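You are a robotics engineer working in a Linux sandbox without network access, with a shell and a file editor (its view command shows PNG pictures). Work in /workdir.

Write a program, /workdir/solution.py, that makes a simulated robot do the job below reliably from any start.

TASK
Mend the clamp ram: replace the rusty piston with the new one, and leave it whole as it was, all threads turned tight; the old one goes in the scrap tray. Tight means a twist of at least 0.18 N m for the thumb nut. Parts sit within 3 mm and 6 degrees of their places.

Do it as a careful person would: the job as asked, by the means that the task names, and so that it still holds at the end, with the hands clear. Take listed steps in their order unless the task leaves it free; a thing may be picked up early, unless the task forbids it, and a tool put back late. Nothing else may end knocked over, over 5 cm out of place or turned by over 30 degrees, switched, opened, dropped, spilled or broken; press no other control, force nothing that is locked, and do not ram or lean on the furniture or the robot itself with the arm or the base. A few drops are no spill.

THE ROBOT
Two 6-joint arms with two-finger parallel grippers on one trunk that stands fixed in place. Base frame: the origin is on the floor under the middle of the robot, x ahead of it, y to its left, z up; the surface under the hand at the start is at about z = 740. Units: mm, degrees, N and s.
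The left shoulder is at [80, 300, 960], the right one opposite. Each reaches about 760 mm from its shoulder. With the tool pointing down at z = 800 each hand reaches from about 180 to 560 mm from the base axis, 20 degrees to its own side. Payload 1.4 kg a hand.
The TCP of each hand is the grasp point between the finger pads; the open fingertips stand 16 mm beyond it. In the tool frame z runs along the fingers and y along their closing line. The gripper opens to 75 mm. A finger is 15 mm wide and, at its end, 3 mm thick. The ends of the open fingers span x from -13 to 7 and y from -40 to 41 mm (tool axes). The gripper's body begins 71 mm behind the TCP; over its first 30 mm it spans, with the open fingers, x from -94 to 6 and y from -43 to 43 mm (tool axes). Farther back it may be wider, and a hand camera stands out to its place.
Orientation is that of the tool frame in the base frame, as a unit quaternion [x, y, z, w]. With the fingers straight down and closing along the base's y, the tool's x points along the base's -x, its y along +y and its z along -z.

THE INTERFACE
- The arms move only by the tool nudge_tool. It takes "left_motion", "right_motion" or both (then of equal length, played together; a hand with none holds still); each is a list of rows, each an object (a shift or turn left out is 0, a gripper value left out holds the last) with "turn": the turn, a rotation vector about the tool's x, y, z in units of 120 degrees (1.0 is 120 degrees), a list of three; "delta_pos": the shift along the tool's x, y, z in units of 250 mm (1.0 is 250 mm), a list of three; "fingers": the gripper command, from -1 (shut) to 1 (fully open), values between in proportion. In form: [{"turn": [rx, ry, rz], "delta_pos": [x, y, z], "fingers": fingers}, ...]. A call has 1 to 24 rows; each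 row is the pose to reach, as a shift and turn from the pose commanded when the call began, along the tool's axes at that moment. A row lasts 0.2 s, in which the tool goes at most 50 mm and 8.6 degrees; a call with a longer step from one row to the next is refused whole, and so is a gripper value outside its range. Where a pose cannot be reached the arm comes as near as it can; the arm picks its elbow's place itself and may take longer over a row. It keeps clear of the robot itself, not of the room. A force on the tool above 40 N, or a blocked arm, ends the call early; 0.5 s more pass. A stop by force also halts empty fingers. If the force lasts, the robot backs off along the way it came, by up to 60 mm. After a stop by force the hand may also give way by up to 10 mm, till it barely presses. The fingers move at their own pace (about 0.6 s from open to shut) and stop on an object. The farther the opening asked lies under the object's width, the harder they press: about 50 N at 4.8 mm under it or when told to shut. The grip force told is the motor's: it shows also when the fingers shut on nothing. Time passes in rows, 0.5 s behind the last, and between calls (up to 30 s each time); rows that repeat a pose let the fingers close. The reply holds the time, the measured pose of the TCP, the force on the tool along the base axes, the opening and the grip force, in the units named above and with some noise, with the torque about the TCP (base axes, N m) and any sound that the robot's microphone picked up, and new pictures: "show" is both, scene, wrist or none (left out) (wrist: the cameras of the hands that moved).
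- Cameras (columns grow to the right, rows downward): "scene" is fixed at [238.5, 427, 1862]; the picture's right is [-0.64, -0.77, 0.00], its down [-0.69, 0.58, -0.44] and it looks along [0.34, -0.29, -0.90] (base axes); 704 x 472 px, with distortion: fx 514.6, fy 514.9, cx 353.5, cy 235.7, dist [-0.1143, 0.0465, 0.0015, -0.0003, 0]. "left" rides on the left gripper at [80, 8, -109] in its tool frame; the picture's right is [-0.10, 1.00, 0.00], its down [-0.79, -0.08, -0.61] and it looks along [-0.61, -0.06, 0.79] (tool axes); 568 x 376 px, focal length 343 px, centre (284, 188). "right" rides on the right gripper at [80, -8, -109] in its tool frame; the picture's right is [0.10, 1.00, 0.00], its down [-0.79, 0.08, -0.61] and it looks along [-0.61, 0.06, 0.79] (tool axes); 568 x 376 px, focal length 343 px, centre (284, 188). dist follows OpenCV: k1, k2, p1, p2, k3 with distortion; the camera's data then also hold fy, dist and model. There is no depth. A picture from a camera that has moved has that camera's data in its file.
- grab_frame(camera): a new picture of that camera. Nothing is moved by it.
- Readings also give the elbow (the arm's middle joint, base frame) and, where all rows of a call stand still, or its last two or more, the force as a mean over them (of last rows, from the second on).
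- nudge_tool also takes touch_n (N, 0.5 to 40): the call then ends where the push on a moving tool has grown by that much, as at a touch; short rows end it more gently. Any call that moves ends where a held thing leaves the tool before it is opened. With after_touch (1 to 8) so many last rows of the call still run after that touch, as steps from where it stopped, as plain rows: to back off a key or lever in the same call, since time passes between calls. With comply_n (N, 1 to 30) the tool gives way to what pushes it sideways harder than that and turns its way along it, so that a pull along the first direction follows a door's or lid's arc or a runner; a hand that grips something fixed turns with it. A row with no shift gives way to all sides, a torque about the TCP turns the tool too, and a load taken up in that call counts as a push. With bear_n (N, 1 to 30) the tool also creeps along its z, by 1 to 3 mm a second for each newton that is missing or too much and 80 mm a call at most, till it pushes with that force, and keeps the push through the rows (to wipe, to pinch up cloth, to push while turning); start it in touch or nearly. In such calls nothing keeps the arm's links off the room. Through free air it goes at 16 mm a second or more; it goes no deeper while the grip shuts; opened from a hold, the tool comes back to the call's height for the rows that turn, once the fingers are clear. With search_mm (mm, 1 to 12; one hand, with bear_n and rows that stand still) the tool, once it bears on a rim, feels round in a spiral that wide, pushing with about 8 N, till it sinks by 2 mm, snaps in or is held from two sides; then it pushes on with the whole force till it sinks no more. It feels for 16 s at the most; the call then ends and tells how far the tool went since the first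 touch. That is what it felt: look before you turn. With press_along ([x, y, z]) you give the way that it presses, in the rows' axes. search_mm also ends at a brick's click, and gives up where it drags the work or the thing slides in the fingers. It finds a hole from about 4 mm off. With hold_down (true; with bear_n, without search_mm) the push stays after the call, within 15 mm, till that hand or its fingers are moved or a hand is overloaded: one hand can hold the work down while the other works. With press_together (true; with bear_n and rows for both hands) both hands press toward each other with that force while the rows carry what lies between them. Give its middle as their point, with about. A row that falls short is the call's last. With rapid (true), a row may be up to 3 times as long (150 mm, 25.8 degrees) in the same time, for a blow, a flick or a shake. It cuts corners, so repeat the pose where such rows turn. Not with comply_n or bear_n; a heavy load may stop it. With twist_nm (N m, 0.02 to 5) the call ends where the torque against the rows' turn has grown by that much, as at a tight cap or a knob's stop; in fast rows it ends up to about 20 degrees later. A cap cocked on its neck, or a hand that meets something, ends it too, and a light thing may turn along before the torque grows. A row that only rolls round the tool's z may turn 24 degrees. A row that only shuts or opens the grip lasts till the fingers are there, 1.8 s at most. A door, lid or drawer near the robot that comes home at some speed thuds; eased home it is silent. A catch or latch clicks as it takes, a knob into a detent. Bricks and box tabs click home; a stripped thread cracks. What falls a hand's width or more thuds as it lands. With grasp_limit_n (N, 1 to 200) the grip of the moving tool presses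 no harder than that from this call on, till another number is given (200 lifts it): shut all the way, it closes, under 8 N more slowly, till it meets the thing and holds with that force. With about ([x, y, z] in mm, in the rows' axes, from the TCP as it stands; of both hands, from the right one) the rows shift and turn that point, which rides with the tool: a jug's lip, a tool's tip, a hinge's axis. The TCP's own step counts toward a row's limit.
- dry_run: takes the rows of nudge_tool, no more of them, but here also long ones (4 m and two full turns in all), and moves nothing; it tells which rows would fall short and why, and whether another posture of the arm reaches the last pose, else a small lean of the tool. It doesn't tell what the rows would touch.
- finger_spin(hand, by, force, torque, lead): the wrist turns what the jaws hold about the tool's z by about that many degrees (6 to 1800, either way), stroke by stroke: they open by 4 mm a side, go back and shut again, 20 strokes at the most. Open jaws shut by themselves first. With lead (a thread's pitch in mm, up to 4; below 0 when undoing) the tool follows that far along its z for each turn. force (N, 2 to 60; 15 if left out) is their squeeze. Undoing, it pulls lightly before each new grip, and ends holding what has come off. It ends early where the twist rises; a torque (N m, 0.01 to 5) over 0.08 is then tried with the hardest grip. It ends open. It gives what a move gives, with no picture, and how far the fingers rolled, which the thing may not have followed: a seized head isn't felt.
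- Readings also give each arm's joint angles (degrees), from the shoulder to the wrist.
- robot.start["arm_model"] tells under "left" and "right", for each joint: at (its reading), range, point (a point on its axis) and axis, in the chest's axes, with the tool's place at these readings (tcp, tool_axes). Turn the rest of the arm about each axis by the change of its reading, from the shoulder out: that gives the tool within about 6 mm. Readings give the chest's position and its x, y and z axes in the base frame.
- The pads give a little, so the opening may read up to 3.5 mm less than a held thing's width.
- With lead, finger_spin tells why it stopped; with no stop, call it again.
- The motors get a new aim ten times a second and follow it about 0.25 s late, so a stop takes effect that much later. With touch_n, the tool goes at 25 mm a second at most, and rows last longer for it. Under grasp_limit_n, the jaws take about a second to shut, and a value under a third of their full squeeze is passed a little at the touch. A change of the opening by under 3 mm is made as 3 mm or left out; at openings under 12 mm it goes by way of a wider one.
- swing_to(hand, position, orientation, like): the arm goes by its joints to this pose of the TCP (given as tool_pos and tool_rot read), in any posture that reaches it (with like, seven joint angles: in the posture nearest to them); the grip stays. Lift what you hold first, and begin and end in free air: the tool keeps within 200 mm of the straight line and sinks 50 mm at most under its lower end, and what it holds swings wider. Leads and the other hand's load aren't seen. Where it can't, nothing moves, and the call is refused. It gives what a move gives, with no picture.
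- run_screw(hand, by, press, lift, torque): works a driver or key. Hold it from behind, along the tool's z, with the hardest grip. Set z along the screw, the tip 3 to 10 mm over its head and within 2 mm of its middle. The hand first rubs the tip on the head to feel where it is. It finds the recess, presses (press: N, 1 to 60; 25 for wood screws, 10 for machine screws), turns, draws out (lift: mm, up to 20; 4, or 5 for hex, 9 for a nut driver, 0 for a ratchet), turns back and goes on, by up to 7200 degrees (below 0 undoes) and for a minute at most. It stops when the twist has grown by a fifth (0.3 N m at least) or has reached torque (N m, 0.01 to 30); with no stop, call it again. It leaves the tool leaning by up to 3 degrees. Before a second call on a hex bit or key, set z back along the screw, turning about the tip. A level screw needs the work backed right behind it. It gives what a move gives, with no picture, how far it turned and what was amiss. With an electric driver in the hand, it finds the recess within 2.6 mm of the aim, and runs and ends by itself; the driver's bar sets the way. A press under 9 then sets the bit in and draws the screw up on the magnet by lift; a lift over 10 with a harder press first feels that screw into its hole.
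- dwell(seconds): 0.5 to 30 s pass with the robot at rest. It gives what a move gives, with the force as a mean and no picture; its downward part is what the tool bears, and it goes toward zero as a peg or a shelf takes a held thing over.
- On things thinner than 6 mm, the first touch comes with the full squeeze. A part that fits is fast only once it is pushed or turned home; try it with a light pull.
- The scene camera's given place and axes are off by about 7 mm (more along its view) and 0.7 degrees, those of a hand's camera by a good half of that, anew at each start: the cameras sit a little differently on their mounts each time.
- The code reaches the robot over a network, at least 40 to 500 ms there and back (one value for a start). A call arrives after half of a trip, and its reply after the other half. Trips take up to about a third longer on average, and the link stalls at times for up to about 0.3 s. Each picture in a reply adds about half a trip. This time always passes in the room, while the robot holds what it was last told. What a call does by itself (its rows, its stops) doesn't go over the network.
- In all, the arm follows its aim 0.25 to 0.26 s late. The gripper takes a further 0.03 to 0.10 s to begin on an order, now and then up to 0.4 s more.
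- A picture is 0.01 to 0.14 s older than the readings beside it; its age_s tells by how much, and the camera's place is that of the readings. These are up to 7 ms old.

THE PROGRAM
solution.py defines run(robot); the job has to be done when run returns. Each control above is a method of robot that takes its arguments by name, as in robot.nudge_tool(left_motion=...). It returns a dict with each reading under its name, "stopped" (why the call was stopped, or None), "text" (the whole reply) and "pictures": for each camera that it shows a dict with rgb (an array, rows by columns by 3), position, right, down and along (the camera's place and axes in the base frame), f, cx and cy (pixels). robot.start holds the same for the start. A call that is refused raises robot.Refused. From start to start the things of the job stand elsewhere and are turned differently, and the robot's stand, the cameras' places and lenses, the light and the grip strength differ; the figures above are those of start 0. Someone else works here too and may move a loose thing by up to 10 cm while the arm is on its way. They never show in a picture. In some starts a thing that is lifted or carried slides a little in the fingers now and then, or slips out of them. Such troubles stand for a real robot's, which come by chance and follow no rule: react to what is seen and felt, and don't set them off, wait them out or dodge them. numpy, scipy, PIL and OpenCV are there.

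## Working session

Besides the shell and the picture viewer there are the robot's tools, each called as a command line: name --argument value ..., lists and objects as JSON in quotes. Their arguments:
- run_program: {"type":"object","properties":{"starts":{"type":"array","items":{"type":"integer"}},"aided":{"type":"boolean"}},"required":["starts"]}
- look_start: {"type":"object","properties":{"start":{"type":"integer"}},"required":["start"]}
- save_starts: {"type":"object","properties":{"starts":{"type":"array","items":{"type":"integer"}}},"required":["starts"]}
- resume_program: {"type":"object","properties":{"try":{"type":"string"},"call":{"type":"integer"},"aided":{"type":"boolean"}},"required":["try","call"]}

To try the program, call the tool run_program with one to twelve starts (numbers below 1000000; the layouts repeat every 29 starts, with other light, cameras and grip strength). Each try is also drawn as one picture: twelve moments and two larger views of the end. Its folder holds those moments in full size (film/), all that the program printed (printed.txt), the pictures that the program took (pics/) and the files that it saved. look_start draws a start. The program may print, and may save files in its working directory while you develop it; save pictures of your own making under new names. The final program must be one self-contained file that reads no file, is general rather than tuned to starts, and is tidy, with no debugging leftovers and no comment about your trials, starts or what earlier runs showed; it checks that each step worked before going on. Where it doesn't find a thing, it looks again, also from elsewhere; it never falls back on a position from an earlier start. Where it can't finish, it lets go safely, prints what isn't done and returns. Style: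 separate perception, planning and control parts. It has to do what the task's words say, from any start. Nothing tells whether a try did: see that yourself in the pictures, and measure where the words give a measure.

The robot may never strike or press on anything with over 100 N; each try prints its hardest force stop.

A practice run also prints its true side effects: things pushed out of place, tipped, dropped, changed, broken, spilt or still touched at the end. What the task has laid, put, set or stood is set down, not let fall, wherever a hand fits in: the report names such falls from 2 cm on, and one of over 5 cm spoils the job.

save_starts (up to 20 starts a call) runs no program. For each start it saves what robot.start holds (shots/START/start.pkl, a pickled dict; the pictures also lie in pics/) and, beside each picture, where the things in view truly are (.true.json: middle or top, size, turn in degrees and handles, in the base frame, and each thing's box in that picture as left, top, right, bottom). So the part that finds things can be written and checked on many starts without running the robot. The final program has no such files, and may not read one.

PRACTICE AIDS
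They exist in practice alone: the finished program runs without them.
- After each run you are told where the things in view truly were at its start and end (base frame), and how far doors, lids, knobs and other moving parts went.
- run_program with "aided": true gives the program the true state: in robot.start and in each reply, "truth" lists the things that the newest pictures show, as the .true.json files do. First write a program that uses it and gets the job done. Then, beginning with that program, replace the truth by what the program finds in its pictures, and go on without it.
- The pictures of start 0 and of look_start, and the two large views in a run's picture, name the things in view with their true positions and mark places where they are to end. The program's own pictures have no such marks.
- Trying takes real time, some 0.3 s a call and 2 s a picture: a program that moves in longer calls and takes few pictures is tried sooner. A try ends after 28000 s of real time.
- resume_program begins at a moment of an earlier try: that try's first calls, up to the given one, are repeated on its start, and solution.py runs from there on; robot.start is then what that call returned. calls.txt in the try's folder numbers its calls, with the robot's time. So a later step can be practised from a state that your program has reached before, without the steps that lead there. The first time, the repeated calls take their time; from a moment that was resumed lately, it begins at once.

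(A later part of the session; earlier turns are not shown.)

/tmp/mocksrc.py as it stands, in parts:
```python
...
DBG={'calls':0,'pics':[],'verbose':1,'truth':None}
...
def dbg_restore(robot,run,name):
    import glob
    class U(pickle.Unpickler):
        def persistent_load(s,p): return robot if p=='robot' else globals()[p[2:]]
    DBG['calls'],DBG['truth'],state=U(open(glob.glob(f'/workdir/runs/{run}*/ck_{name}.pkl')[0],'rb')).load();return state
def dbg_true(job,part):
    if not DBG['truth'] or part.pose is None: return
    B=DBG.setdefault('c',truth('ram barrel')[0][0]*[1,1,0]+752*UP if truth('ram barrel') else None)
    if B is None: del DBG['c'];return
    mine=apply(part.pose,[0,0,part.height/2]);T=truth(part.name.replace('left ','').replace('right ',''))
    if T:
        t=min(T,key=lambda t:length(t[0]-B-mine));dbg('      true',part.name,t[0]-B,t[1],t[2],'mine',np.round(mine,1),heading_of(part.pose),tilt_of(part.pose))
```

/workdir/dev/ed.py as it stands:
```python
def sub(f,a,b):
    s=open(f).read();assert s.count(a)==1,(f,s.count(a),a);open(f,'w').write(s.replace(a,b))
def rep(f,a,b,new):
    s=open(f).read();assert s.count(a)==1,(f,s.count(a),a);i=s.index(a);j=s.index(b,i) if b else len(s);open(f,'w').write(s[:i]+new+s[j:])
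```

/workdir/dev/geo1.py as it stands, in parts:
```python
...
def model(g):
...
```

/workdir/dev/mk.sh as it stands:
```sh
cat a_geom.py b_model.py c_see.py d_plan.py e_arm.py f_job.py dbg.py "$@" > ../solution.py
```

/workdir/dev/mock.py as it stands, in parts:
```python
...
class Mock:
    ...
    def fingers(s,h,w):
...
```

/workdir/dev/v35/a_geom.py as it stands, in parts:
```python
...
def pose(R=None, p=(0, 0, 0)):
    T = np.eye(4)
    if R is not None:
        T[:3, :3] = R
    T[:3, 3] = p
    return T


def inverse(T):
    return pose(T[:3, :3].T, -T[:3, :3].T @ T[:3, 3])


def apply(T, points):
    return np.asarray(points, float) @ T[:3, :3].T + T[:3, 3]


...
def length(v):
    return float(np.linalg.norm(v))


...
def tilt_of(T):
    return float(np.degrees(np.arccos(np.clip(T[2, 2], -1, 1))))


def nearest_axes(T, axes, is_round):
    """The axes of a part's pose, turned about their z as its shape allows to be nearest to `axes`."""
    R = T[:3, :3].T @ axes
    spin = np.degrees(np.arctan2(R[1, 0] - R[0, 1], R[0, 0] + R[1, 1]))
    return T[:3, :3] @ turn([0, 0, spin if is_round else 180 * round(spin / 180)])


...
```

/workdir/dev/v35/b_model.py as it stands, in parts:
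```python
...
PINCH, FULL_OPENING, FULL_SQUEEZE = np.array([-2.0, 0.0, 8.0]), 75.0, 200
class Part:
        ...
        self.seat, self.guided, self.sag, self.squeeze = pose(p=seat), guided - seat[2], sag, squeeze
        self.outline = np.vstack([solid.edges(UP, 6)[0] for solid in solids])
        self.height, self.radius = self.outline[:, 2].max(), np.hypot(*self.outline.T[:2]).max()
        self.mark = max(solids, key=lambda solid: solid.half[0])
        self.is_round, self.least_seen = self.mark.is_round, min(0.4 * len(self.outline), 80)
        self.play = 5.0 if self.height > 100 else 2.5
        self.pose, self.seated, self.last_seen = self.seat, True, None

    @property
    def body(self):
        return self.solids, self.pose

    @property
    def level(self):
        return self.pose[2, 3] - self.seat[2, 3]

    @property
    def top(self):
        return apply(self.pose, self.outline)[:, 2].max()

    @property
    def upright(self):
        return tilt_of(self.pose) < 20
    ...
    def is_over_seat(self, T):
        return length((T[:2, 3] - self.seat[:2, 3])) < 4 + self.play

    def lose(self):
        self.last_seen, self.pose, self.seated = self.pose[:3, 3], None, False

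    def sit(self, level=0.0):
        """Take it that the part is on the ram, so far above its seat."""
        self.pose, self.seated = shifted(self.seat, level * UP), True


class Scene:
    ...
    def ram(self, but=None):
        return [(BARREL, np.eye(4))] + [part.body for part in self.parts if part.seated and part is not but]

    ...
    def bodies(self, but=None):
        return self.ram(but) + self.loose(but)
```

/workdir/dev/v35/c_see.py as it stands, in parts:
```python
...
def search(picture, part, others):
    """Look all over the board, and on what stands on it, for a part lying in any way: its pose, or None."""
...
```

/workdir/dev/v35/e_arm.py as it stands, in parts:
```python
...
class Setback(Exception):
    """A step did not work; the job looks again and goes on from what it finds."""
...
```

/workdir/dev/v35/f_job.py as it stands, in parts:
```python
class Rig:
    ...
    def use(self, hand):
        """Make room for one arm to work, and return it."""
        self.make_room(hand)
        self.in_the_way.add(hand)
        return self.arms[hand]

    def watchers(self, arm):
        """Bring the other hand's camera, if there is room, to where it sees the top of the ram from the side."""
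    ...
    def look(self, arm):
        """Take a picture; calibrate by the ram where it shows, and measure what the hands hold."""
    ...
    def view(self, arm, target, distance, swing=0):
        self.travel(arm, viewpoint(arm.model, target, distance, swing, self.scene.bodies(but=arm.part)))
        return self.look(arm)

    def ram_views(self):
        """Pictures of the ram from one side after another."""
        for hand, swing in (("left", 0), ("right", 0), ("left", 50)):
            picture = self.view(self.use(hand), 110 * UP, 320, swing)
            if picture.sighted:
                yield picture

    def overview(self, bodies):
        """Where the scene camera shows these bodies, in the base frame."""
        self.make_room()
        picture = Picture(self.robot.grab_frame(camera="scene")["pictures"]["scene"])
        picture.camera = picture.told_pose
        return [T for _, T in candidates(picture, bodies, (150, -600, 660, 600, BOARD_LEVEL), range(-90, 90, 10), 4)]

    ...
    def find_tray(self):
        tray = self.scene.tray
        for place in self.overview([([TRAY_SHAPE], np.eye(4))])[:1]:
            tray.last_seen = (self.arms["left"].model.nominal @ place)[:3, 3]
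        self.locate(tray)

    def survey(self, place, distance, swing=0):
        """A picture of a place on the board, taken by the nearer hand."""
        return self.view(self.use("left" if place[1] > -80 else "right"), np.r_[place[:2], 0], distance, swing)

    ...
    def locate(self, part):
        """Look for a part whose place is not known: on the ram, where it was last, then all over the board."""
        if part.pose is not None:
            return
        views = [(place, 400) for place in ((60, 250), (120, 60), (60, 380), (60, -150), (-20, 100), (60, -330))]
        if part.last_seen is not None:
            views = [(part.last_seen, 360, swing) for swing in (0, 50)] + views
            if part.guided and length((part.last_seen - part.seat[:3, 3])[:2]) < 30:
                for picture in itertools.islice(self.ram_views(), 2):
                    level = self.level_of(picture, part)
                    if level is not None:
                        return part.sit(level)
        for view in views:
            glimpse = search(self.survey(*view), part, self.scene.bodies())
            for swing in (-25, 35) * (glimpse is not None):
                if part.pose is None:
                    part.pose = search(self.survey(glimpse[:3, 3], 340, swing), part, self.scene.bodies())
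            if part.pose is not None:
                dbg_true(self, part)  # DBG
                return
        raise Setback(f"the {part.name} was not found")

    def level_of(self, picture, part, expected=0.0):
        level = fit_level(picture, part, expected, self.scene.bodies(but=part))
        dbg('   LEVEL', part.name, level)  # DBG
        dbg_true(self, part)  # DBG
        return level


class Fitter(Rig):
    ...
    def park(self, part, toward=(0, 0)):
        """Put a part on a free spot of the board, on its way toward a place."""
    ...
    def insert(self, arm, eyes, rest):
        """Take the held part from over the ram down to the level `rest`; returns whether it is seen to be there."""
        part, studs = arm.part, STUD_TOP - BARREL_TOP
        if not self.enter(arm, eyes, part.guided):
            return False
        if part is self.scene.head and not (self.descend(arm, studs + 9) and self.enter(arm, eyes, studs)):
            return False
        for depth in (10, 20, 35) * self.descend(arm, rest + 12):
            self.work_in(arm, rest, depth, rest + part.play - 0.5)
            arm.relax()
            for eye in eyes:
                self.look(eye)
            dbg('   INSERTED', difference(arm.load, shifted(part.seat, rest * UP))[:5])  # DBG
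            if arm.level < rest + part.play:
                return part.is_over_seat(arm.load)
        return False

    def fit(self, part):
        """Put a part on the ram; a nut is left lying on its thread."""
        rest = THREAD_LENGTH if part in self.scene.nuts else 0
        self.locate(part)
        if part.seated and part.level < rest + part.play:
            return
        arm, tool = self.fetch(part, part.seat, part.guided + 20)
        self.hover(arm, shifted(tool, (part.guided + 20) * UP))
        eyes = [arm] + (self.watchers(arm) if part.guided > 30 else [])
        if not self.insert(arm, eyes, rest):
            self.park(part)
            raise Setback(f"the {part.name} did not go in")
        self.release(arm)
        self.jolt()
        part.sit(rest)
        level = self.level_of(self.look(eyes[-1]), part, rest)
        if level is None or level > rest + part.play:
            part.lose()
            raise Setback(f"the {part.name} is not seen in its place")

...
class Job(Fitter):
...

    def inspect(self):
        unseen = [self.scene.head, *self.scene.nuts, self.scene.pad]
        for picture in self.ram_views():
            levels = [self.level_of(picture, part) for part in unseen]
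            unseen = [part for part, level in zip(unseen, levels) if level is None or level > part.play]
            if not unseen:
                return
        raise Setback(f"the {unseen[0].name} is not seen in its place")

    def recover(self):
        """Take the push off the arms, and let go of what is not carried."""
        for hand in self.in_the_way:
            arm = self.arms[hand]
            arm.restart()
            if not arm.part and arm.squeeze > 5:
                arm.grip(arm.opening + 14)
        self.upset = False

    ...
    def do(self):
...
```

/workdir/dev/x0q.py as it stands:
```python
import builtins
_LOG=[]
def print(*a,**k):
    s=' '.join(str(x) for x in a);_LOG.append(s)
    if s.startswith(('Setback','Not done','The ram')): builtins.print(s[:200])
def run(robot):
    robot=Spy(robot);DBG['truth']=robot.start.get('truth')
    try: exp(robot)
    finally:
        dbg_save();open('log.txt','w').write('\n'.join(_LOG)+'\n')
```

View /tmp/a.png

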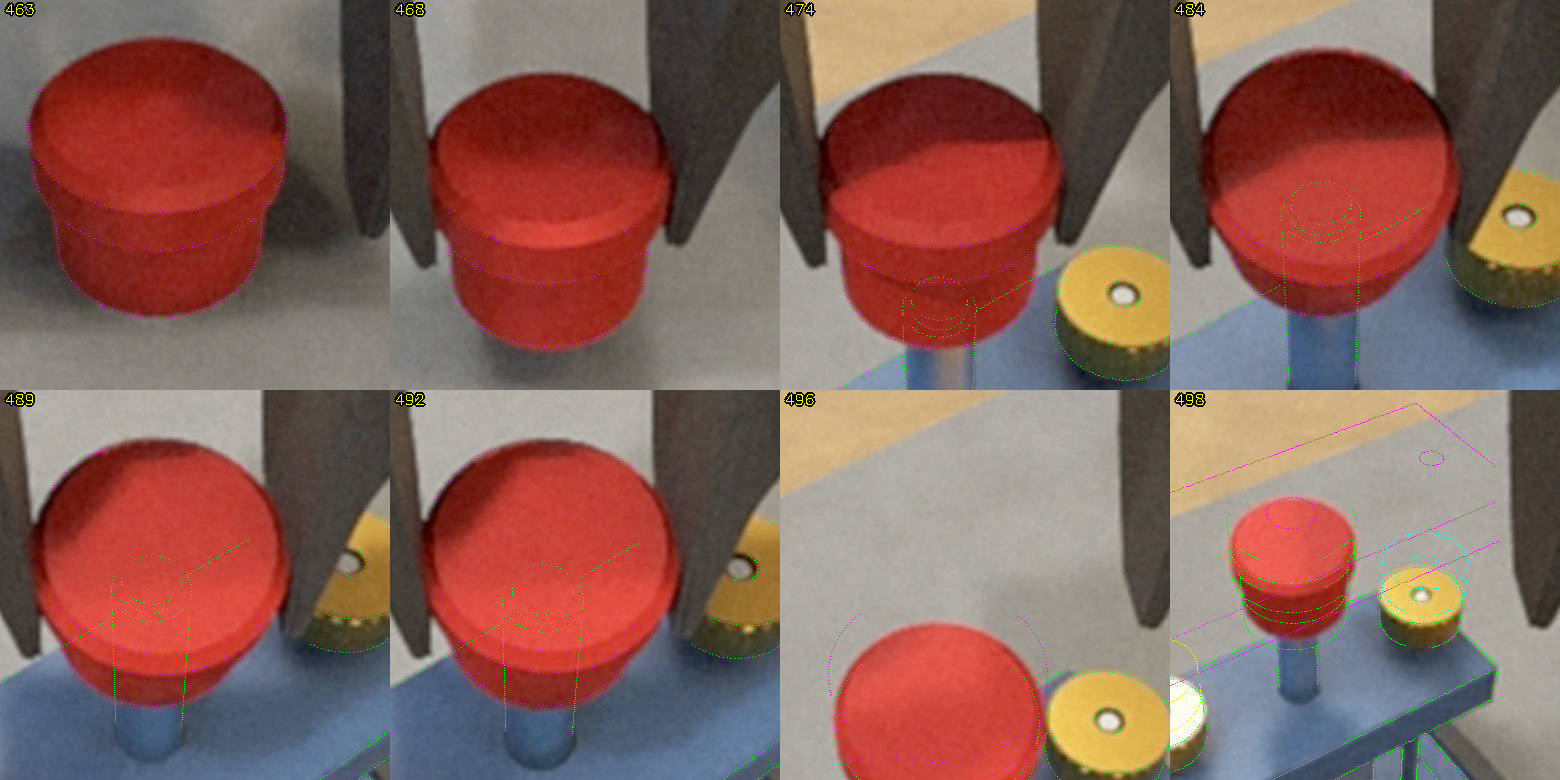

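```bash
cd /workdir/runs; grep -an -B12 -A22 "Setback" 035_start120/log.txt | grep -av "sag\|settle" | cut -c1-150; echo; grep -ah "INSERTED" 035*/log.txt 031*/printed.txt | tr -d '[]' | awk '{t=sqrt($5*$5+$6*$6); if(t>2.5)print}' ; grep -ac MISFIT 035*/log.txt
```

```text
706-[234] 501.0 l nudge 9   p [ 22.  220.1 193.2] F [ 5.6 -0.1  1.7] Tz 0.01 w 33.1 0.0  
708-[235]   fit ram 0.76 70 [2.22 2.6  2.67 0.62 0.58 0.39]
709-   sight left [ 0.78 -1.29 -0.58  0.21  0.34 -0.23]
710-[235]   fit ram head 0.79 159 [0.84 0.26 1.03 0.57 0.43 0.48]
711-[236] 506.6 l nudge 23  71.8 p [147.7 225.4  41.2] F [ 4.1  0.2 -1. ] Tz 0.04 w 72.2 0.1  
713-[237]   fit ram head 0.04 6 [0.59 1.11 1.71 0.68 0.7  0.76]
714-[237]   fit ram head 0.03 4 [0.63 1.25 1.98 0.7  0.7  1.21]
715-[237]   fit ram head 0.01 2 [0.61 0.64 1.94 0.67 0.7  0.88]
716-[237]   fit ram head 0.03 5 [0.92 1.2  1.84 0.67 0.7  1.51]
717-[237]   fit ram head 0.06 9 [0.36 0.67 1.18 0.65 0.7  0.45]
718:Setback: the ram head is not where it was
719-[238] 508.1 l restart 0   p [149.1 225.   49.1] F [-4.3 -1.4 -2.4] Tz -0.01 w 72.2 0.1  
721-[239] 513.4 l nudge 23   p [ 18.4 217.9 189.6] F [6.  1.7 1.1] Tz 0.02 w 72.2 0.0  
723-[240]   fit ram 0.78 71 [2.02 2.52 2.68 0.62 0.56 0.41]
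724-   sight left [ 0.95 -0.66 -1.2   0.17  0.21  0.11]
725-cand 0.88 [140. 167.   0.]
726-[240]   fit ram head 0.91 195 [0.73 0.2  0.88 0.46 0.42 0.38]
727-[240]   fit ram head 0.91 195 [0.73 0.2  0.88 0.46 0.42 0.38]
728-   option 0.0 [146.83 166.63  -0.29] 15.75 0.91 195 0.92
729-[241] 516.2 l nudge 8   p [ 67.  210.3 189.2] F [-12.7   0.1  -4.7] Tz 0.07 w 72.2 0.1  
731-[242]   fit ram 0.68 240 [0.62 0.58 0.76 0.16 0.15 0.13]
732-   sight left [ 0.14  1.03 -0.68 -0.16  0.27  0.05]
733-cand 0.85 [143. 170.   0.]
734-[242]   fit ram head 0.89 218 [0.4  0.22 0.79 0.41 0.5  0.22]
735-[242]   fit ram head 0.89 218 [0.4  0.22 0.79 0.41 0.5  0.22]
736-   option 0.0 [146.81 167.01  -1.  ] 15.65 0.89 218 0.81
737-PICK ram head left -74.35 8.0 tilt 0.0
738-[243] 519.3 l nudge 7   p [ 73.  171.2 167.3] F [-5.6  0.1 -1.3] Tz -0.02 w 72.2 0.1  
740-[244]   fit ram 0.73 63 [2.25 2.32 2.5  0.73 0.73 0.34]

   INSERTED   2.51  -1.78   5.25  11.07 -17.83
   INSERTED  0.43 -0.93  2.71  5.54 -7.66
   INSERTED  2.57 -1.91  1.76  5.01 -6.72
   INSERTED 10.54 -5.14 -1.42  2.51 -3.38
   INSERTED 13.22 -2.63 -3.56  1.79 -2.28
035_start118/log.txt:0
035_start119/log.txt:0
035_start120/log.txt:0
035_start122/log.txt:0
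035_start123/log.txt:1
035_start126/log.txt:0
035_start127/log.txt:0
035_start130/log.txt:0
035_start131/log.txt:0
035_start134/log.txt:0
```

```bash
cd /workdir/runs; n=$(grep -an "DONE fit the rubber" 035_start134/log.txt | cut -d: -f1); tail -n +$n 035_start134/log.txt | grep -a "left thumb" | cut -c1-60 | awk '/LEVEL/{print} /fit/{if(!s[$1]++)print}'; grep -a -B8 -A25 "Setback" 035_start126/log.txt | grep -av "sag\|settle" | cut -c1-150
```

```text
[525]   fit left thumb nut 0.43 26 [0.91 0.41 1.19 0.96 0.99
   LEVEL left thumb nut None
[528]   fit left thumb nut 0.49 23 [0.81 0.87 0.74 0.87 0.93
   LEVEL left thumb nut None
[531]   fit left thumb nut 0.5 32 [0.82 0.66 0.72 0.87 0.84 
   LEVEL left thumb nut None
[534]   fit left thumb nut 0.42 25 [0.91 0.4  1.2  0.96 0.99
   LEVEL left thumb nut None
[537]   fit left thumb nut 0.47 22 [0.83 0.88 0.75 0.87 0.92
   LEVEL left thumb nut None
[540]   fit left thumb nut 0.56 41 [0.81 0.64 0.69 0.84 0.82
   LEVEL left thumb nut 0
[130]   fit ram 0.8 149 [0.2  0.18 0.35 0.1  0.13 0.18]
   sight left [0.69 0.84 0.86 0.19 0.13 0.54]
[130]   fit right thumb nut 0.96 55 [0.61 0.13 0.81 0.65 0.8  1.02]
   hold change True [-0.59  0.89  0.3  -0.39 -0.19  0.  ]
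PARK [-10. 310.   0.] 0.0
[131] 338.4 l nudge 24   p [ -9.6 310.4  54.5] F [0.3 1.  2.7] Tz -0.0 w 0.0 44.1 stopped in row 24 (left hand): the held thing left the tool; the com
[132] 339.4 l restart 0   p [ -9.  309.2  54.7] F [1.2 1.2 0.1] Tz -0.01 w 0.0 44.0  
Setback: the right thumb nut slipped out of the fingers
[133] 340.6 l restart 0   p [ -9.  309.3  54.7] F [ 1.4  0.8 -1.1] Tz -0.03 w 0.0 43.0  
[134] 342.1 l nudge 2  14.0 p [ -8.9 309.   54.8] F [ 1.9  0.8 -0.4] Tz -0.02 w 14.0 0.1  
[135] 344.7 l nudge 9   p [-99.4 279.  203.8] F [4.7 1.5 1. ] Tz -0.0 w 14.0 0.1  
[136]   fit ram 0.86 166 [1.7  2.11 2.36 0.5  0.38 0.27]
   sight left [ 2.46 -1.87 -1.03  0.37 -0.55 -0.49]
cand 0.86 [ -7. 308.   0.]
[136]   fit right thumb nut 0.94 77 [ 1.02  0.32  1.74  0.67  0.66 10.  ]
[136]   fit right thumb nut 0.94 77 [ 1.02  0.32  1.74  0.67  0.66 10.  ]
   option 0.0 [ -3.52 309.65  -0.89] -0.0 0.94 77 0.95
[137] 347.9 l nudge 7   p [-93.  321.8 187.3] F [-1.1 -1.2 -0.4] Tz 0.06 w 14.0 0.0  
[138]   fit ram 0.84 290 [1.23 1.19 0.98 0.23 0.16 0.24]
   sight left [ 0.84 -1.39  0.5   0.36 -0.34 -0.25]
cand 0.83 [ -7. 308.   0.]
[138]   fit right thumb nut 0.89 72 [ 1.04  0.27  1.71  0.67  0.66 10.  ]
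[138]   fit right thumb nut 0.9 73 [ 1.04  0.27  1.71  0.67  0.66 10.  ]
[138]   fit right thumb nut 0.47 35 [1.16 0.4  1.93 0.7  0.69 3.26]
[138]   fit right thumb nut 0.47 42 [1.11 0.33 1.87 0.7  0.69 2.57]
[138]   fit right thumb nut 0.48 47 [1.11 0.31 1.79 0.68 0.69 2.46]
[138]   fit right thumb nut 0.53 49 [1.16 0.3  1.8  0.67 0.7  2.93]
[138]   fit right thumb nut 0.57 43 [1.15 0.32 1.78 0.69 0.7  3.73]
[138]   fit right thumb nut 0.59 46 [1.12 0.32 1.75 0.69 0.7  4.38]
[138]   fit right thumb nut 0.47 33 [1.15 0.34 1.78 0.7  0.7  6.63]
```

```bash
cd /workdir/dev; python3 ov.py 035_start134 2.5 3 190,110,380,250 525r 528r 531r 534r 537r 540r; grep -a "PARK\|PICK ram head" ../runs/035_start120/log.txt; grep -a -B3 -A3 "PICK ram head" ../runs/035_start120/log.txt | grep -a "p \[" | cut -c1-100
```

```text
PARK [-10. 150.   0.] 0.0
PARK [-10. 310.   0.] 0.0
PARK [ 70. 130.   0.] 0.0
PICK ram head left -90.0 8.0 tilt 0.0
PARK [150. 230.   0.] 0.0
PICK ram head left -255.26 0.0 tilt 0.0
PICK ram head left -74.35 8.0 tilt 0.0
[148] 353.7 l nudge 23  71.8 p [  0.9   1.2 145.8] F [ 0.7 -0.1  1.6] Tz 0.04 w 72.2 0.1  
[233] 498.6 r nudge 20   p [-134.5 -480.6  267.5] F [ 1.9 -0.6  2.3] Tz 0.08 w 33.3 0.1  
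[234] 501.0 l nudge 9   p [ 22.  220.1 193.2] F [ 5.6 -0.1  1.7] Tz 0.01 w 33.1 0.0  
[243] 519.3 l nudge 7   p [ 73.  171.2 167.3] F [-5.6  0.1 -1.3] Tz -0.02 w 72.2 0.1  
```

View /tmp/a.png

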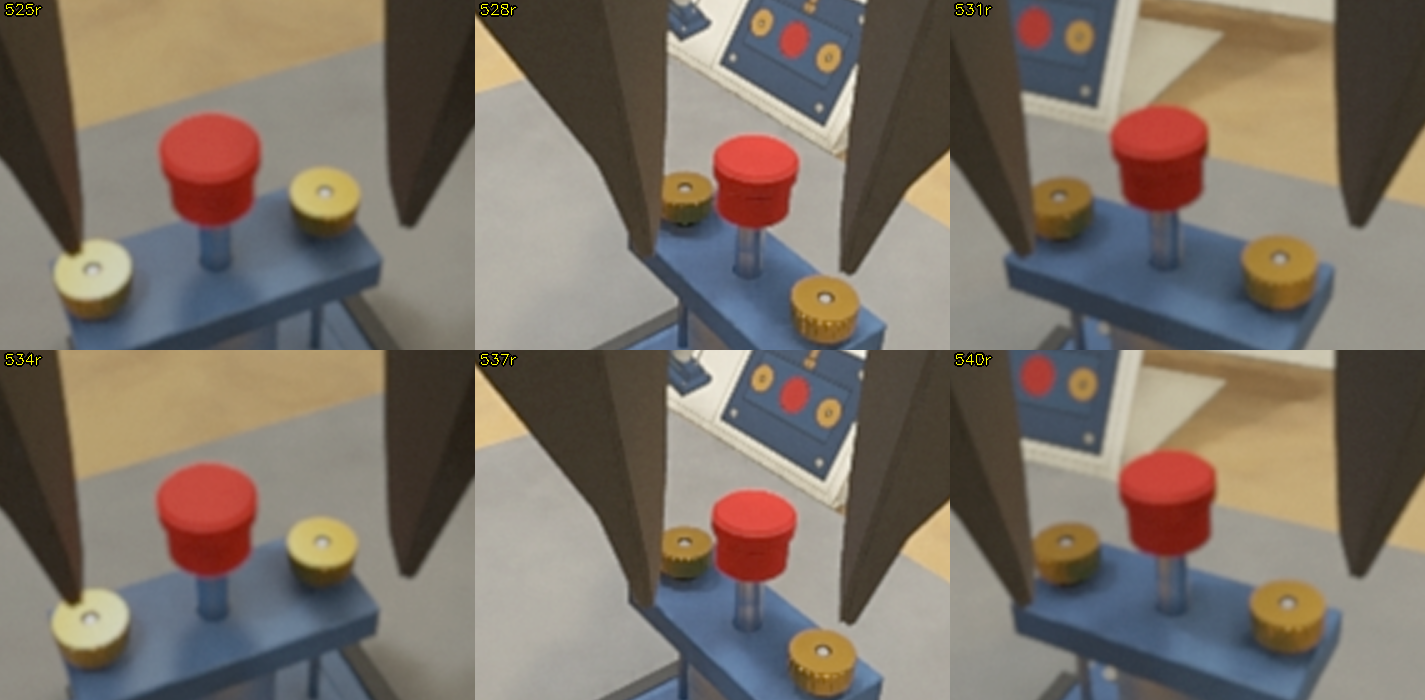

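```bash
cd /workdir/dev; cat > /tmp/e.py <<'E'
from ed import *
rep('f_job.py','''    def ram_views(self):''','''    def overview(''','''    def level_on_ram(self, part):
        """How far above its seat a part shows, from one side after another; None where it is not on the ram."""
        for hand, swing in (("left", 0), ("right", 0), ("left", 50)):
            picture = self.view(self.use(hand), np.r_[part.seat[:2, 3], 115], 300, swing)
            level = self.level_of(picture, part) if picture.sighted else None
            if level is not None:
                return level
        return None

''')
sub('f_job.py','''            views = [(part.last_seen, 360, swing) for swing in (0, 50)] + views
            if part.guided and length((part.last_seen - part.seat[:3, 3])[:2]) < 30:
                for picture in itertools.islice(self.ram_views(), 2):
                    level = self.level_of(picture, part)
                    if level is not None:
                        return part.sit(level)
''','''            views = [(part.last_seen[:3, 3], 360, swing) for swing in (0, 50)] + views
            if part.guided and length((part.last_seen - part.seat)[:2, 3]) < 30:
                level = self.level_on_ram(part)
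                if level is not None:
                    return part.sit(level)
''')
sub('f_job.py','''                if part.pose is None:
                    part.pose = search(self.survey(glimpse[:3, 3], 340, swing), part, self.scene.bodies())
            if part.pose is not None:
                dbg_true(self, part)  # DBG
                return
''','''                found = search(self.survey(glimpse[:3, 3], 340, swing), part, self.scene.bodies())
                if found is not None:
                    return part.find(found)
''')
sub('f_job.py','''tray.last_seen = (self.arms["left"].model.nominal @ place)[:3, 3]''','''tray.last_seen = self.arms["left"].model.nominal @ place''')
sub('b_model.py','''        self.last_seen, self.pose, self.seated = self.pose[:3, 3], None, False
''','''        self.last_seen, self.pose, self.seated = self.pose, None, False

    def find(self, T):
        """Take it that the part is at T; of two ends that look alike, each is where it was nearest to."""
        keep = self.is_round or self.last_seen is None
        self.pose = T if keep else pose(nearest_axes(T, self.last_seen[:3, :3], False), T[:3, 3])
''')
sub('e_arm.py','''    @property
    def lag(self):''','''    @property
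    def barely_holds(self):
        """Whether the held part has slid out to the very tips of the fingers."""
        return apply(inverse(self.hold), PINCH)[2] > max(self.part.grips[0] + 5, self.part.height - 5)

    @property
    def lag(self):''')
sub('f_job.py','''            if arm.level < rest + part.play:
                return part.is_over_seat(arm.load)
''','''            if tilt_of(arm.load) > 7:
                return False
            if arm.level < rest + part.play:
                return part.is_over_seat(arm.load)
''')
sub('f_job.py','''        eyes = [arm] + (self.watchers(arm) if part.guided > 30 else [])
''','''        if arm.barely_holds:
            self.park(part)
            raise Setback(f"the {part.name} has slid in the fingers")
        eyes = [arm] + (self.watchers(arm) if part.guided > 30 else [])
''')
sub('f_job.py','''        level = self.level_of(self.look(eyes[-1]), part, rest)
''','''        level = self.level_on_ram(part) if part is self.scene.pad else self.level_of(self.look(eyes[-1]), part, rest)
''')
rep('f_job.py','''    def inspect(self):''','''    def recover(''','''    def inspect(self):
        for part in (self.scene.head, *self.scene.nuts):
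            level = self.level_on_ram(part)
            if level is None or level > part.play:
                raise Setback(f"the {part.name} is not seen in its place")

''')
E
PYTHONPATH=. python3 /tmp/e.py; grep -n "last_seen\|ram_views" *.py | grep -v "^old_"; cat x5.py; cat > x9.py <<'E'
def exp(robot):
    job=dbg_restore(robot,'035_start119',CK)
    for p in job.scene.parts:
        if p.last_seen is not None and p.last_seen.ndim==1: p.last_seen=pose(p=p.last_seen)
    if CK=='1': job.scene.pad.lose()
    steps=job.steps()[-2:]
    job.steps=lambda:steps
    job.do()
E
echo "CK='1'" > /tmp/ck.py; sh mk.sh x0q.py /tmp/ck.py x9.py
```

```text
b_model.py:61:        self.pose, self.seated, self.last_seen = self.seat, True, None
b_model.py:88:        self.last_seen, self.pose, self.seated = self.pose, None, False
b_model.py:92:        keep = self.is_round or self.last_seen is None
b_model.py:93:        self.pose = T if keep else pose(nearest_axes(T, self.last_seen[:3, :3], False), T[:3, 3])
f_job.py:159:            tray.last_seen = self.arms["left"].model.nominal @ place
f_job.py:195:        if part.last_seen is not None:
f_job.py:196:            views = [(part.last_seen[:3, 3], 360, swing) for swing in (0, 50)] + views
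f_job.py:197:            if part.guided and length((part.last_seen - part.seat)[:2, 3]) < 30:
def drop(job,part,tilt,height,at=(60,220)):
    job.locate(part);arm=job.pick(part)
    free=next(parking_places(arm.model,job.scene,part,arm.hold,(0,0)))
    tool=free@inverse(arm.hold);P=apply(tool,PINCH)
    for t in (tilt,tilt*.8,tilt*.6):
        T=shifted(pose(p=P)@pose(turn(tool[:3,1]*-t))@pose(p=-P)@tool,height*UP)
        if arm.model.solve(T)[1]>2 and apply(T,hand_points(50))[:,2].min()>5: break
    job.travel(arm,T);dbg('DROP',part.name,t,arm.load[:3,3])
    part.pose=arm.load;arm.part=None;arm.grip(60);part.lose();job.robot.dwell(seconds=2)
def exp(robot):
    job=Job(robot);S=job.scene;P=functools.partial
    def up(part):
        arm,_=job.fetch(part,part.seat,20);job.park(part)
    steps=[s[1] for s in job.steps()[:4]]+[P(job.fit,S.pad),P(job.take_off,S.pad),P(drop,job,S.new,40,25),P(job.locate,S.new),
        P(drop,job,S.pad,60,50),P(job.fit,S.pad),lambda:(job.locate(S.new),[job.park(S.new) for _ in range(4) if not S.new.upright])]
    for i,s in enumerate(steps):
        ok=job.attempt(s);dbg('DONE',i,ok,job.arms['left'].reply['time']);dbg_checkpoint(str(i),job)
        if not ok and i!=4: break
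    job.make_room()
```

resume_program --try "035_start119" --call 496

```text
start 119: the program crashed; ended at 988 s after 27 calls; force stops 0; side effects: none; picture: runs/036_start119/film.png
truly, at the start (base frame, mm): new piston middle [464.0, 341.0, 816.0], turned 48.0 degrees; ram head middle [435.0, 110.0, 852.0], turned -90.0 degrees; rubber pad middle [435.0, 110.0, 908.0], turned -90.0 degrees; thumb nut middle [435.0, 155.0, 871.0], turned -90.0 degrees; thumb nut middle [435.0, 65.0, 871.0], turned -90.0 degrees; rusty piston middle [435.0, 110.0, 846.0], turned -90.0 degrees; ram scrap top [485.0, -190.0, 756.0], turned -90.0 degrees; scrap tray middle [485.0, -190.0, 767.0], turned -90.0 degrees; ram barrel middle [435.0, 110.0, 815.0], turned -90.0 degrees; ram kit board middle [505.0, 110.0, 752.0], turned -90.0 degrees; ram leaflet middle [793.0, 430.0, 873.0], turned -88.0 degrees
truly, at the end (base frame, mm): new piston middle [436.0, 110.0, 846.0], turned 11.0 degrees; ram head middle [435.0, 110.0, 853.0], turned -91.0 degrees; rubber pad middle [436.0, 110.0, 908.0], turned 152.0 degrees; thumb nut middle [436.0, 155.0, 872.0], turned -161.0 degrees; thumb nut middle [435.0, 65.0, 871.0], turned -95.0 degrees; rusty piston middle [493.0, -188.0, 820.0], turned -121.0 degrees; ram scrap top [485.0, -190.0, 756.0], turned -90.0 degrees; ram barrel middle [435.0, 110.0, 815.0], turned -90.0 degrees; ram kit board middle [505.0, 110.0, 752.0], turned -90.0 degrees; scrap tray middle [485.0, -190.0, 767.0], turned -90.0 degrees
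Traceback (most recent call last):
  File "solution.py", line 2003, in run
    try: exp(robot)
         ~~~^^^^^^^
  File "solution.py", line 2014, in exp
    job.do()
    ~~~~~~^^
  File "solution.py", line 1940, in do
    dbg_checkpoint(str(len(steps)), self)  # DBG
    ~~~~~~~~~~~~~~^^^^^^^^^^^^^^^^^^^^^^^
  File "solution.py", line 1983, in dbg_checkpoint
    _P(open(f'ck_{name}.pkl','wb')).dump((DBG['calls'],DBG['truth'],state));print('CHECKPOINT',name,'call',DBG['calls'])
    ~~~~~~~~~~~~~~~~~~~~~~~~~~~~~~~~~~~~^^^^^^^^^^^^^^^^^^^^^^^^^^^^^^^^^^^
AttributeError: Can't get local object 'exp.<locals>.<lambda>'
```

```bash
cd /workdir/dev; grep -av "sag \[\|settle\|  fit \|sight" ../runs/036_start119/log.txt | cut -c1-140; sed -i 's/^    job.steps=lambda:steps/    Job.steps=lambda s:steps/' x9.py; echo "CK='2'" > /tmp/ck.py; sh mk.sh x0q.py /tmp/ck.py x9.py
```

```text
[497] 949.3 l nudge 7   p [-86.   42.  252.9] F [ 5.5 -4.3  2.3] Tz -0.05 w 55.0 0.2  
   LEVEL rubber pad 3.89
PICK rubber pad left -30.0 8.0 tilt 0.0
[499] 952.5 l nudge 6  55.4 p [ -5.3   1.6 207.9] F [-7.6  2.6 -2.9] Tz 0.05 w 55.0 0.0  
[501] 953.9 l nudge 1   p [ -1.5   0.7 207.9] F [-8.9  4.5 -3.6] Tz 0.04 w 55.0 0.1  
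[502] 955.9 l nudge 7   p [ -2.3   1.1 171.9] F [ 2.7 -0.8  1.2] Tz 0.02 w 55.0 0.1  
[504] 959.8 l nudge 6 {'grasp_limit_n': 10} 0 p [ -2.5   1.7 171. ] F [-0.9  0.6 -0.1] Tz 0.05 w 32.3 6.3  
[505] 961.4 l nudge 5   p [ -2.3   1.  185. ] F [-4.8  2.4 -3.4] Tz -0.0 w 32.3 5.8  
   lift lag [-0.1  -0.05  0.02 -0.07  0.04 -0.56] drift [ 0.35 -0.8  14.11 -0.04 -0.13 -0.1 ]
[506] 962.2 l nudge 1   p [ -2.8   3.1 186.5] F [-9.2  3.5 -3.9] Tz 0.01 w 32.3 7.0  
   lift lag [-0.39  1.49 -4.29  0.05  0.26 -0.39] drift [-1.02 -0.1  15.58  0.12  0.18 -0.09]
   hold change True [ 2.16 -1.69  0.79 -4.78 -7.63 -0.02]
[508] 967.8 l nudge 20   p [  1.9   1.6 203.4] F [ 4.9 -2.5  1.2] Tz 0.07 w 32.3 6.5  
   hold change True [ 0.02 -0.31 -0.26 -0.27 -0.13  0.01]
   hold change True [ 0.06 -0.05 -0.02 -0.1  -0.11  0.  ]
[511] 970.3 l nudge 2   p [  3.1   0.5 194.1] F [-1.1  0.7  1.4] Tz 0.02 w 32.3 6.1  
[512] 971.1 l nudge 1   p [ -1.3   2.  187.9] F [-6.7  4.9 -2.2] Tz -0.08 w 32.3 6.7  
[513] 971.9 l nudge 1   p [  1.6   1.4 188.6] F [-2.5  2.  -3.1] Tz -0.05 w 32.3 6.7  
   hold change True [ 0.07 -0.   -0.   -0.02 -0.13  0.  ]
[515] 974.6 l nudge 7   p [  2.1   1.5 175.3] F [ 2.6 -2.1  0.7] Tz -0.03 w 32.3 6.1  
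   lower [ 0.51 -0.27 -6.63 -0.27 -0.07] lag [0.65 0.21 4.58]
[516] 976.4 l nudge 6   p [  2.    1.5 165.5] F [ 2.2 -1.5  4.5] Tz 0.01 w 33.0 9.1  
   lower [ 0.49 -0.27 -2.18 -0.19 -0.31] lag [0.53 0.2  7.51]
[517] 977.5 l nudge 2   p [  2.    1.2 166.3] F [ 3.7 -3.4  3.2] Tz 0.07 w 33.0 10.4  
   hold change True [ 0.18  0.16  0.19  0.06 -0.05  0.  ]
   INSERTED [ 0.76  0.01 -1.38 -0.55  0.12]
[519] 979.3 l nudge 2   p [  1.5   1.3 166.1] F [-1.3 -0.4  0.9] Tz 0.01 w 33.0 10.4  
[520] 980.6 l nudge 2 {'grasp_limit_n': 200} 55.4 p [  1.6   1.6 166.1] F [-3.1  0.1 -0.9] Tz 0.0 w 55.0 0.2  
[521] 982.6 l nudge 7   p [  3.9   1.3 211.7] F [-4.4  1.5 -2.1] Tz 0.01 w 55.0 0.1  
[522] 987.5 l nudge 21   p [-85.8  39.5 253.2] F [-2.3  1.8 -2.9] Tz -0.07 w 55.0 0.0  
   LEVEL rubber pad 0.17
DONE fit the rubber pad 987.5 542.0
```

resume_program --try "035_start119" --call 457

```text
start 119: the program ran to its end; ended at 936 s after 34 calls; force stops 0; side effects: none; picture: runs/037_start119/film.png
truly, at the start (base frame, mm): new piston middle [464.0, 341.0, 816.0], turned 48.0 degrees; ram head middle [435.0, 110.0, 852.0], turned -90.0 degrees; rubber pad middle [435.0, 110.0, 908.0], turned -90.0 degrees; thumb nut middle [435.0, 155.0, 871.0], turned -90.0 degrees; thumb nut middle [435.0, 65.0, 871.0], turned -90.0 degrees; rusty piston middle [435.0, 110.0, 846.0], turned -90.0 degrees; ram scrap top [485.0, -190.0, 756.0], turned -90.0 degrees; scrap tray middle [485.0, -190.0, 767.0], turned -90.0 degrees; ram barrel middle [435.0, 110.0, 815.0], turned -90.0 degrees; ram kit board middle [505.0, 110.0, 752.0], turned -90.0 degrees; ram leaflet middle [793.0, 430.0, 873.0], turned -88.0 degrees
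truly, at the end (base frame, mm): new piston middle [436.0, 110.0, 846.0], turned 10.0 degrees; ram head middle [435.0, 110.0, 853.0], turned -91.0 degrees; rubber pad middle [435.0, 110.0, 908.0], turned -106.0 degrees; thumb nut middle [435.0, 155.0, 872.0], turned -160.0 degrees; thumb nut middle [435.0, 65.0, 871.0], turned -95.0 degrees; rusty piston middle [493.0, -188.0, 820.0], turned -121.0 degrees; ram scrap top [485.0, -190.0, 756.0], turned -90.0 degrees; scrap tray middle [485.0, -190.0, 767.0], turned -90.0 degrees; ram barrel middle [435.0, 110.0, 815.0], turned -90.0 degrees; ram kit board middle [505.0, 110.0, 752.0], turned -90.0 degrees
The ram is mended.
```

```bash
cd /workdir/runs; for f in 035*/log.txt 031*/printed.txt 026*/printed.txt; do echo == $f; awk '/^PICK/{p=$0} /^PARK/{k=1} /hold change True \[/{l=$0;gsub(/[][]/," ");d=sqrt($4*$4+$5*$5+$6*$6);t=sqrt($7*$7+$8*$8);if(d>4.5||t>4)print "   ",substr(p,1,40),"|",l} /^Setback/{print}' $f; done
```

```text
== 035_start118/log.txt
== 035_start119/log.txt
    PICK ram head left 15.15 16.0 tilt 0.0 |    hold change True [ 0.25 -0.1  -6.33 -1.12 -0.09  0.2 ]
    PICK rubber pad left -0.14 8.0 tilt 0.0 |    hold change True [ 1.92 -0.37 -8.14  0.32  1.79 -0.04]
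    PICK rubber pad left -0.14 8.0 tilt 0.0 |    hold change True [  4.57  -2.13   4.72  -8.45 -15.93   0.33]
Setback: the rubber pad is not seen in its place
Setback: the rubber pad is not seen in its place
Setback: the rubber pad is not seen in its place
Setback: the rubber pad is not seen in its place
Setback: the rubber pad is not seen in its place
Setback: the rubber pad is not seen in its place
Setback: the rubber pad is not seen in its place
== 035_start120/log.txt
Setback: the ram head is not where it was
== 035_start122/log.txt
== 035_start123/log.txt
== 035_start126/log.txt
Setback: the right thumb nut slipped out of the fingers
== 035_start127/log.txt
    PICK rusty piston left -30.0 32.0 tilt 0 |    hold change True [  0.92   0.51 -15.52   1.19   0.75   0.02]
== 035_start130/log.txt
== 035_start131/log.txt
== 035_start134/log.txt
Setback: the rubber pad is not where it was
Setback: the left thumb nut is not seen in its place
== 031_start104/printed.txt
    PICK rubber pad left 0.01 8.0 tilt 0.0 |    hold change True [ 5.57 -0.05 -0.76  0.17  0.75 -0.01]
== 031_start111/printed.txt
    PICK rusty piston right 45.0 16.0 tilt 0 |    hold change True [ 2.87 -0.06 -3.85 -0.07  1.69 -0.  ]
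    PICK ram head left 14.98 16.0 tilt 0.0 |    hold change True [ 0.03 -0.05 -4.93 -0.8   0.18  0.12]
Setback: the right thumb nut is not where it was
== 031_start113/printed.txt
    PICK new piston left -0.31 8.0 tilt 0.0 |    hold change True [ 9.75 -4.9  -2.82 -1.35 -3.41  0.05]
    PICK new piston left -0.31 8.0 tilt 0.0 |    hold change True [-9.8   1.67  1.82  0.42  3.76  0.02]
Setback: the new piston did not go in
== 031_start71/printed.txt
    PICK new piston left -14.99 24.0 tilt 0. |    hold change True [ 5.39 -2.99 -0.45 -0.33 -1.4  -0.04]
== 031_start88/printed.txt
Setback: the right thumb nut does not get tight
== 031_start95/printed.txt
    PICK new piston left -30.0 16.0 tilt 0.0 |    hold change True [11.5  -1.59 -5.31 -0.2  -1.98  0.08]
    PICK new piston left -30.0 16.0 tilt 0.0 |    hold change True [-7.8   6.63 -0.14  3.09  3.82  0.08]
Setback: the new piston did not go in
== 026_start63/printed.txt
Setback: the rubber pad is not seen in its place
== 026_start67/printed.txt
Setback: the ram head slipped out of the fingers
    PICK right thumb nut left -0.23 8.0 tilt |    hold change True [ 0.28 -0.84 -7.27 -1.79 -0.45 -0.03]
== 026_start71/printed.txt
Setback: the left thumb nut slipped out of the fingers
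    PICK ram head right 90.0 24.0 tilt 0.0 |    hold change True [ 0.09  0.25 -5.68  0.57  0.22  0.16]
Setback: there is no room for the ram head
Setback: there is no room for the ram head
Setback: there is no room for the ram head
Setback: there is no room for the ram head
Setback: there is no room for the ram head
Setback: there is no room for the ram head
Setback: there is no room for the ram head
Setback: there is no room for the ram head
Setback: there is no room for the ram head
Setback: there is no room for the ram head
Setback: there is no room for the ram head
Setback: there is no room for the ram head
Setback: there is no room for the ram head
Setback: there is no room for the ram head
== 026_start87/printed.txt
Setback: the ram head slipped out of the fingers
Setback: the left thumb nut is not where it was
    PICK right thumb nut left 15.25 16.0 til |    hold change True [-0.   -1.58  0.4  -7.39  0.   -0.01]
```

```bash
cd /workdir/dev; sh mk.sh x0q.py x1.py; mkdir -p v38; cp a_geom.py b_model.py c_see.py d_plan.py e_arm.py f_job.py v38/
```

```text
(no output)
```

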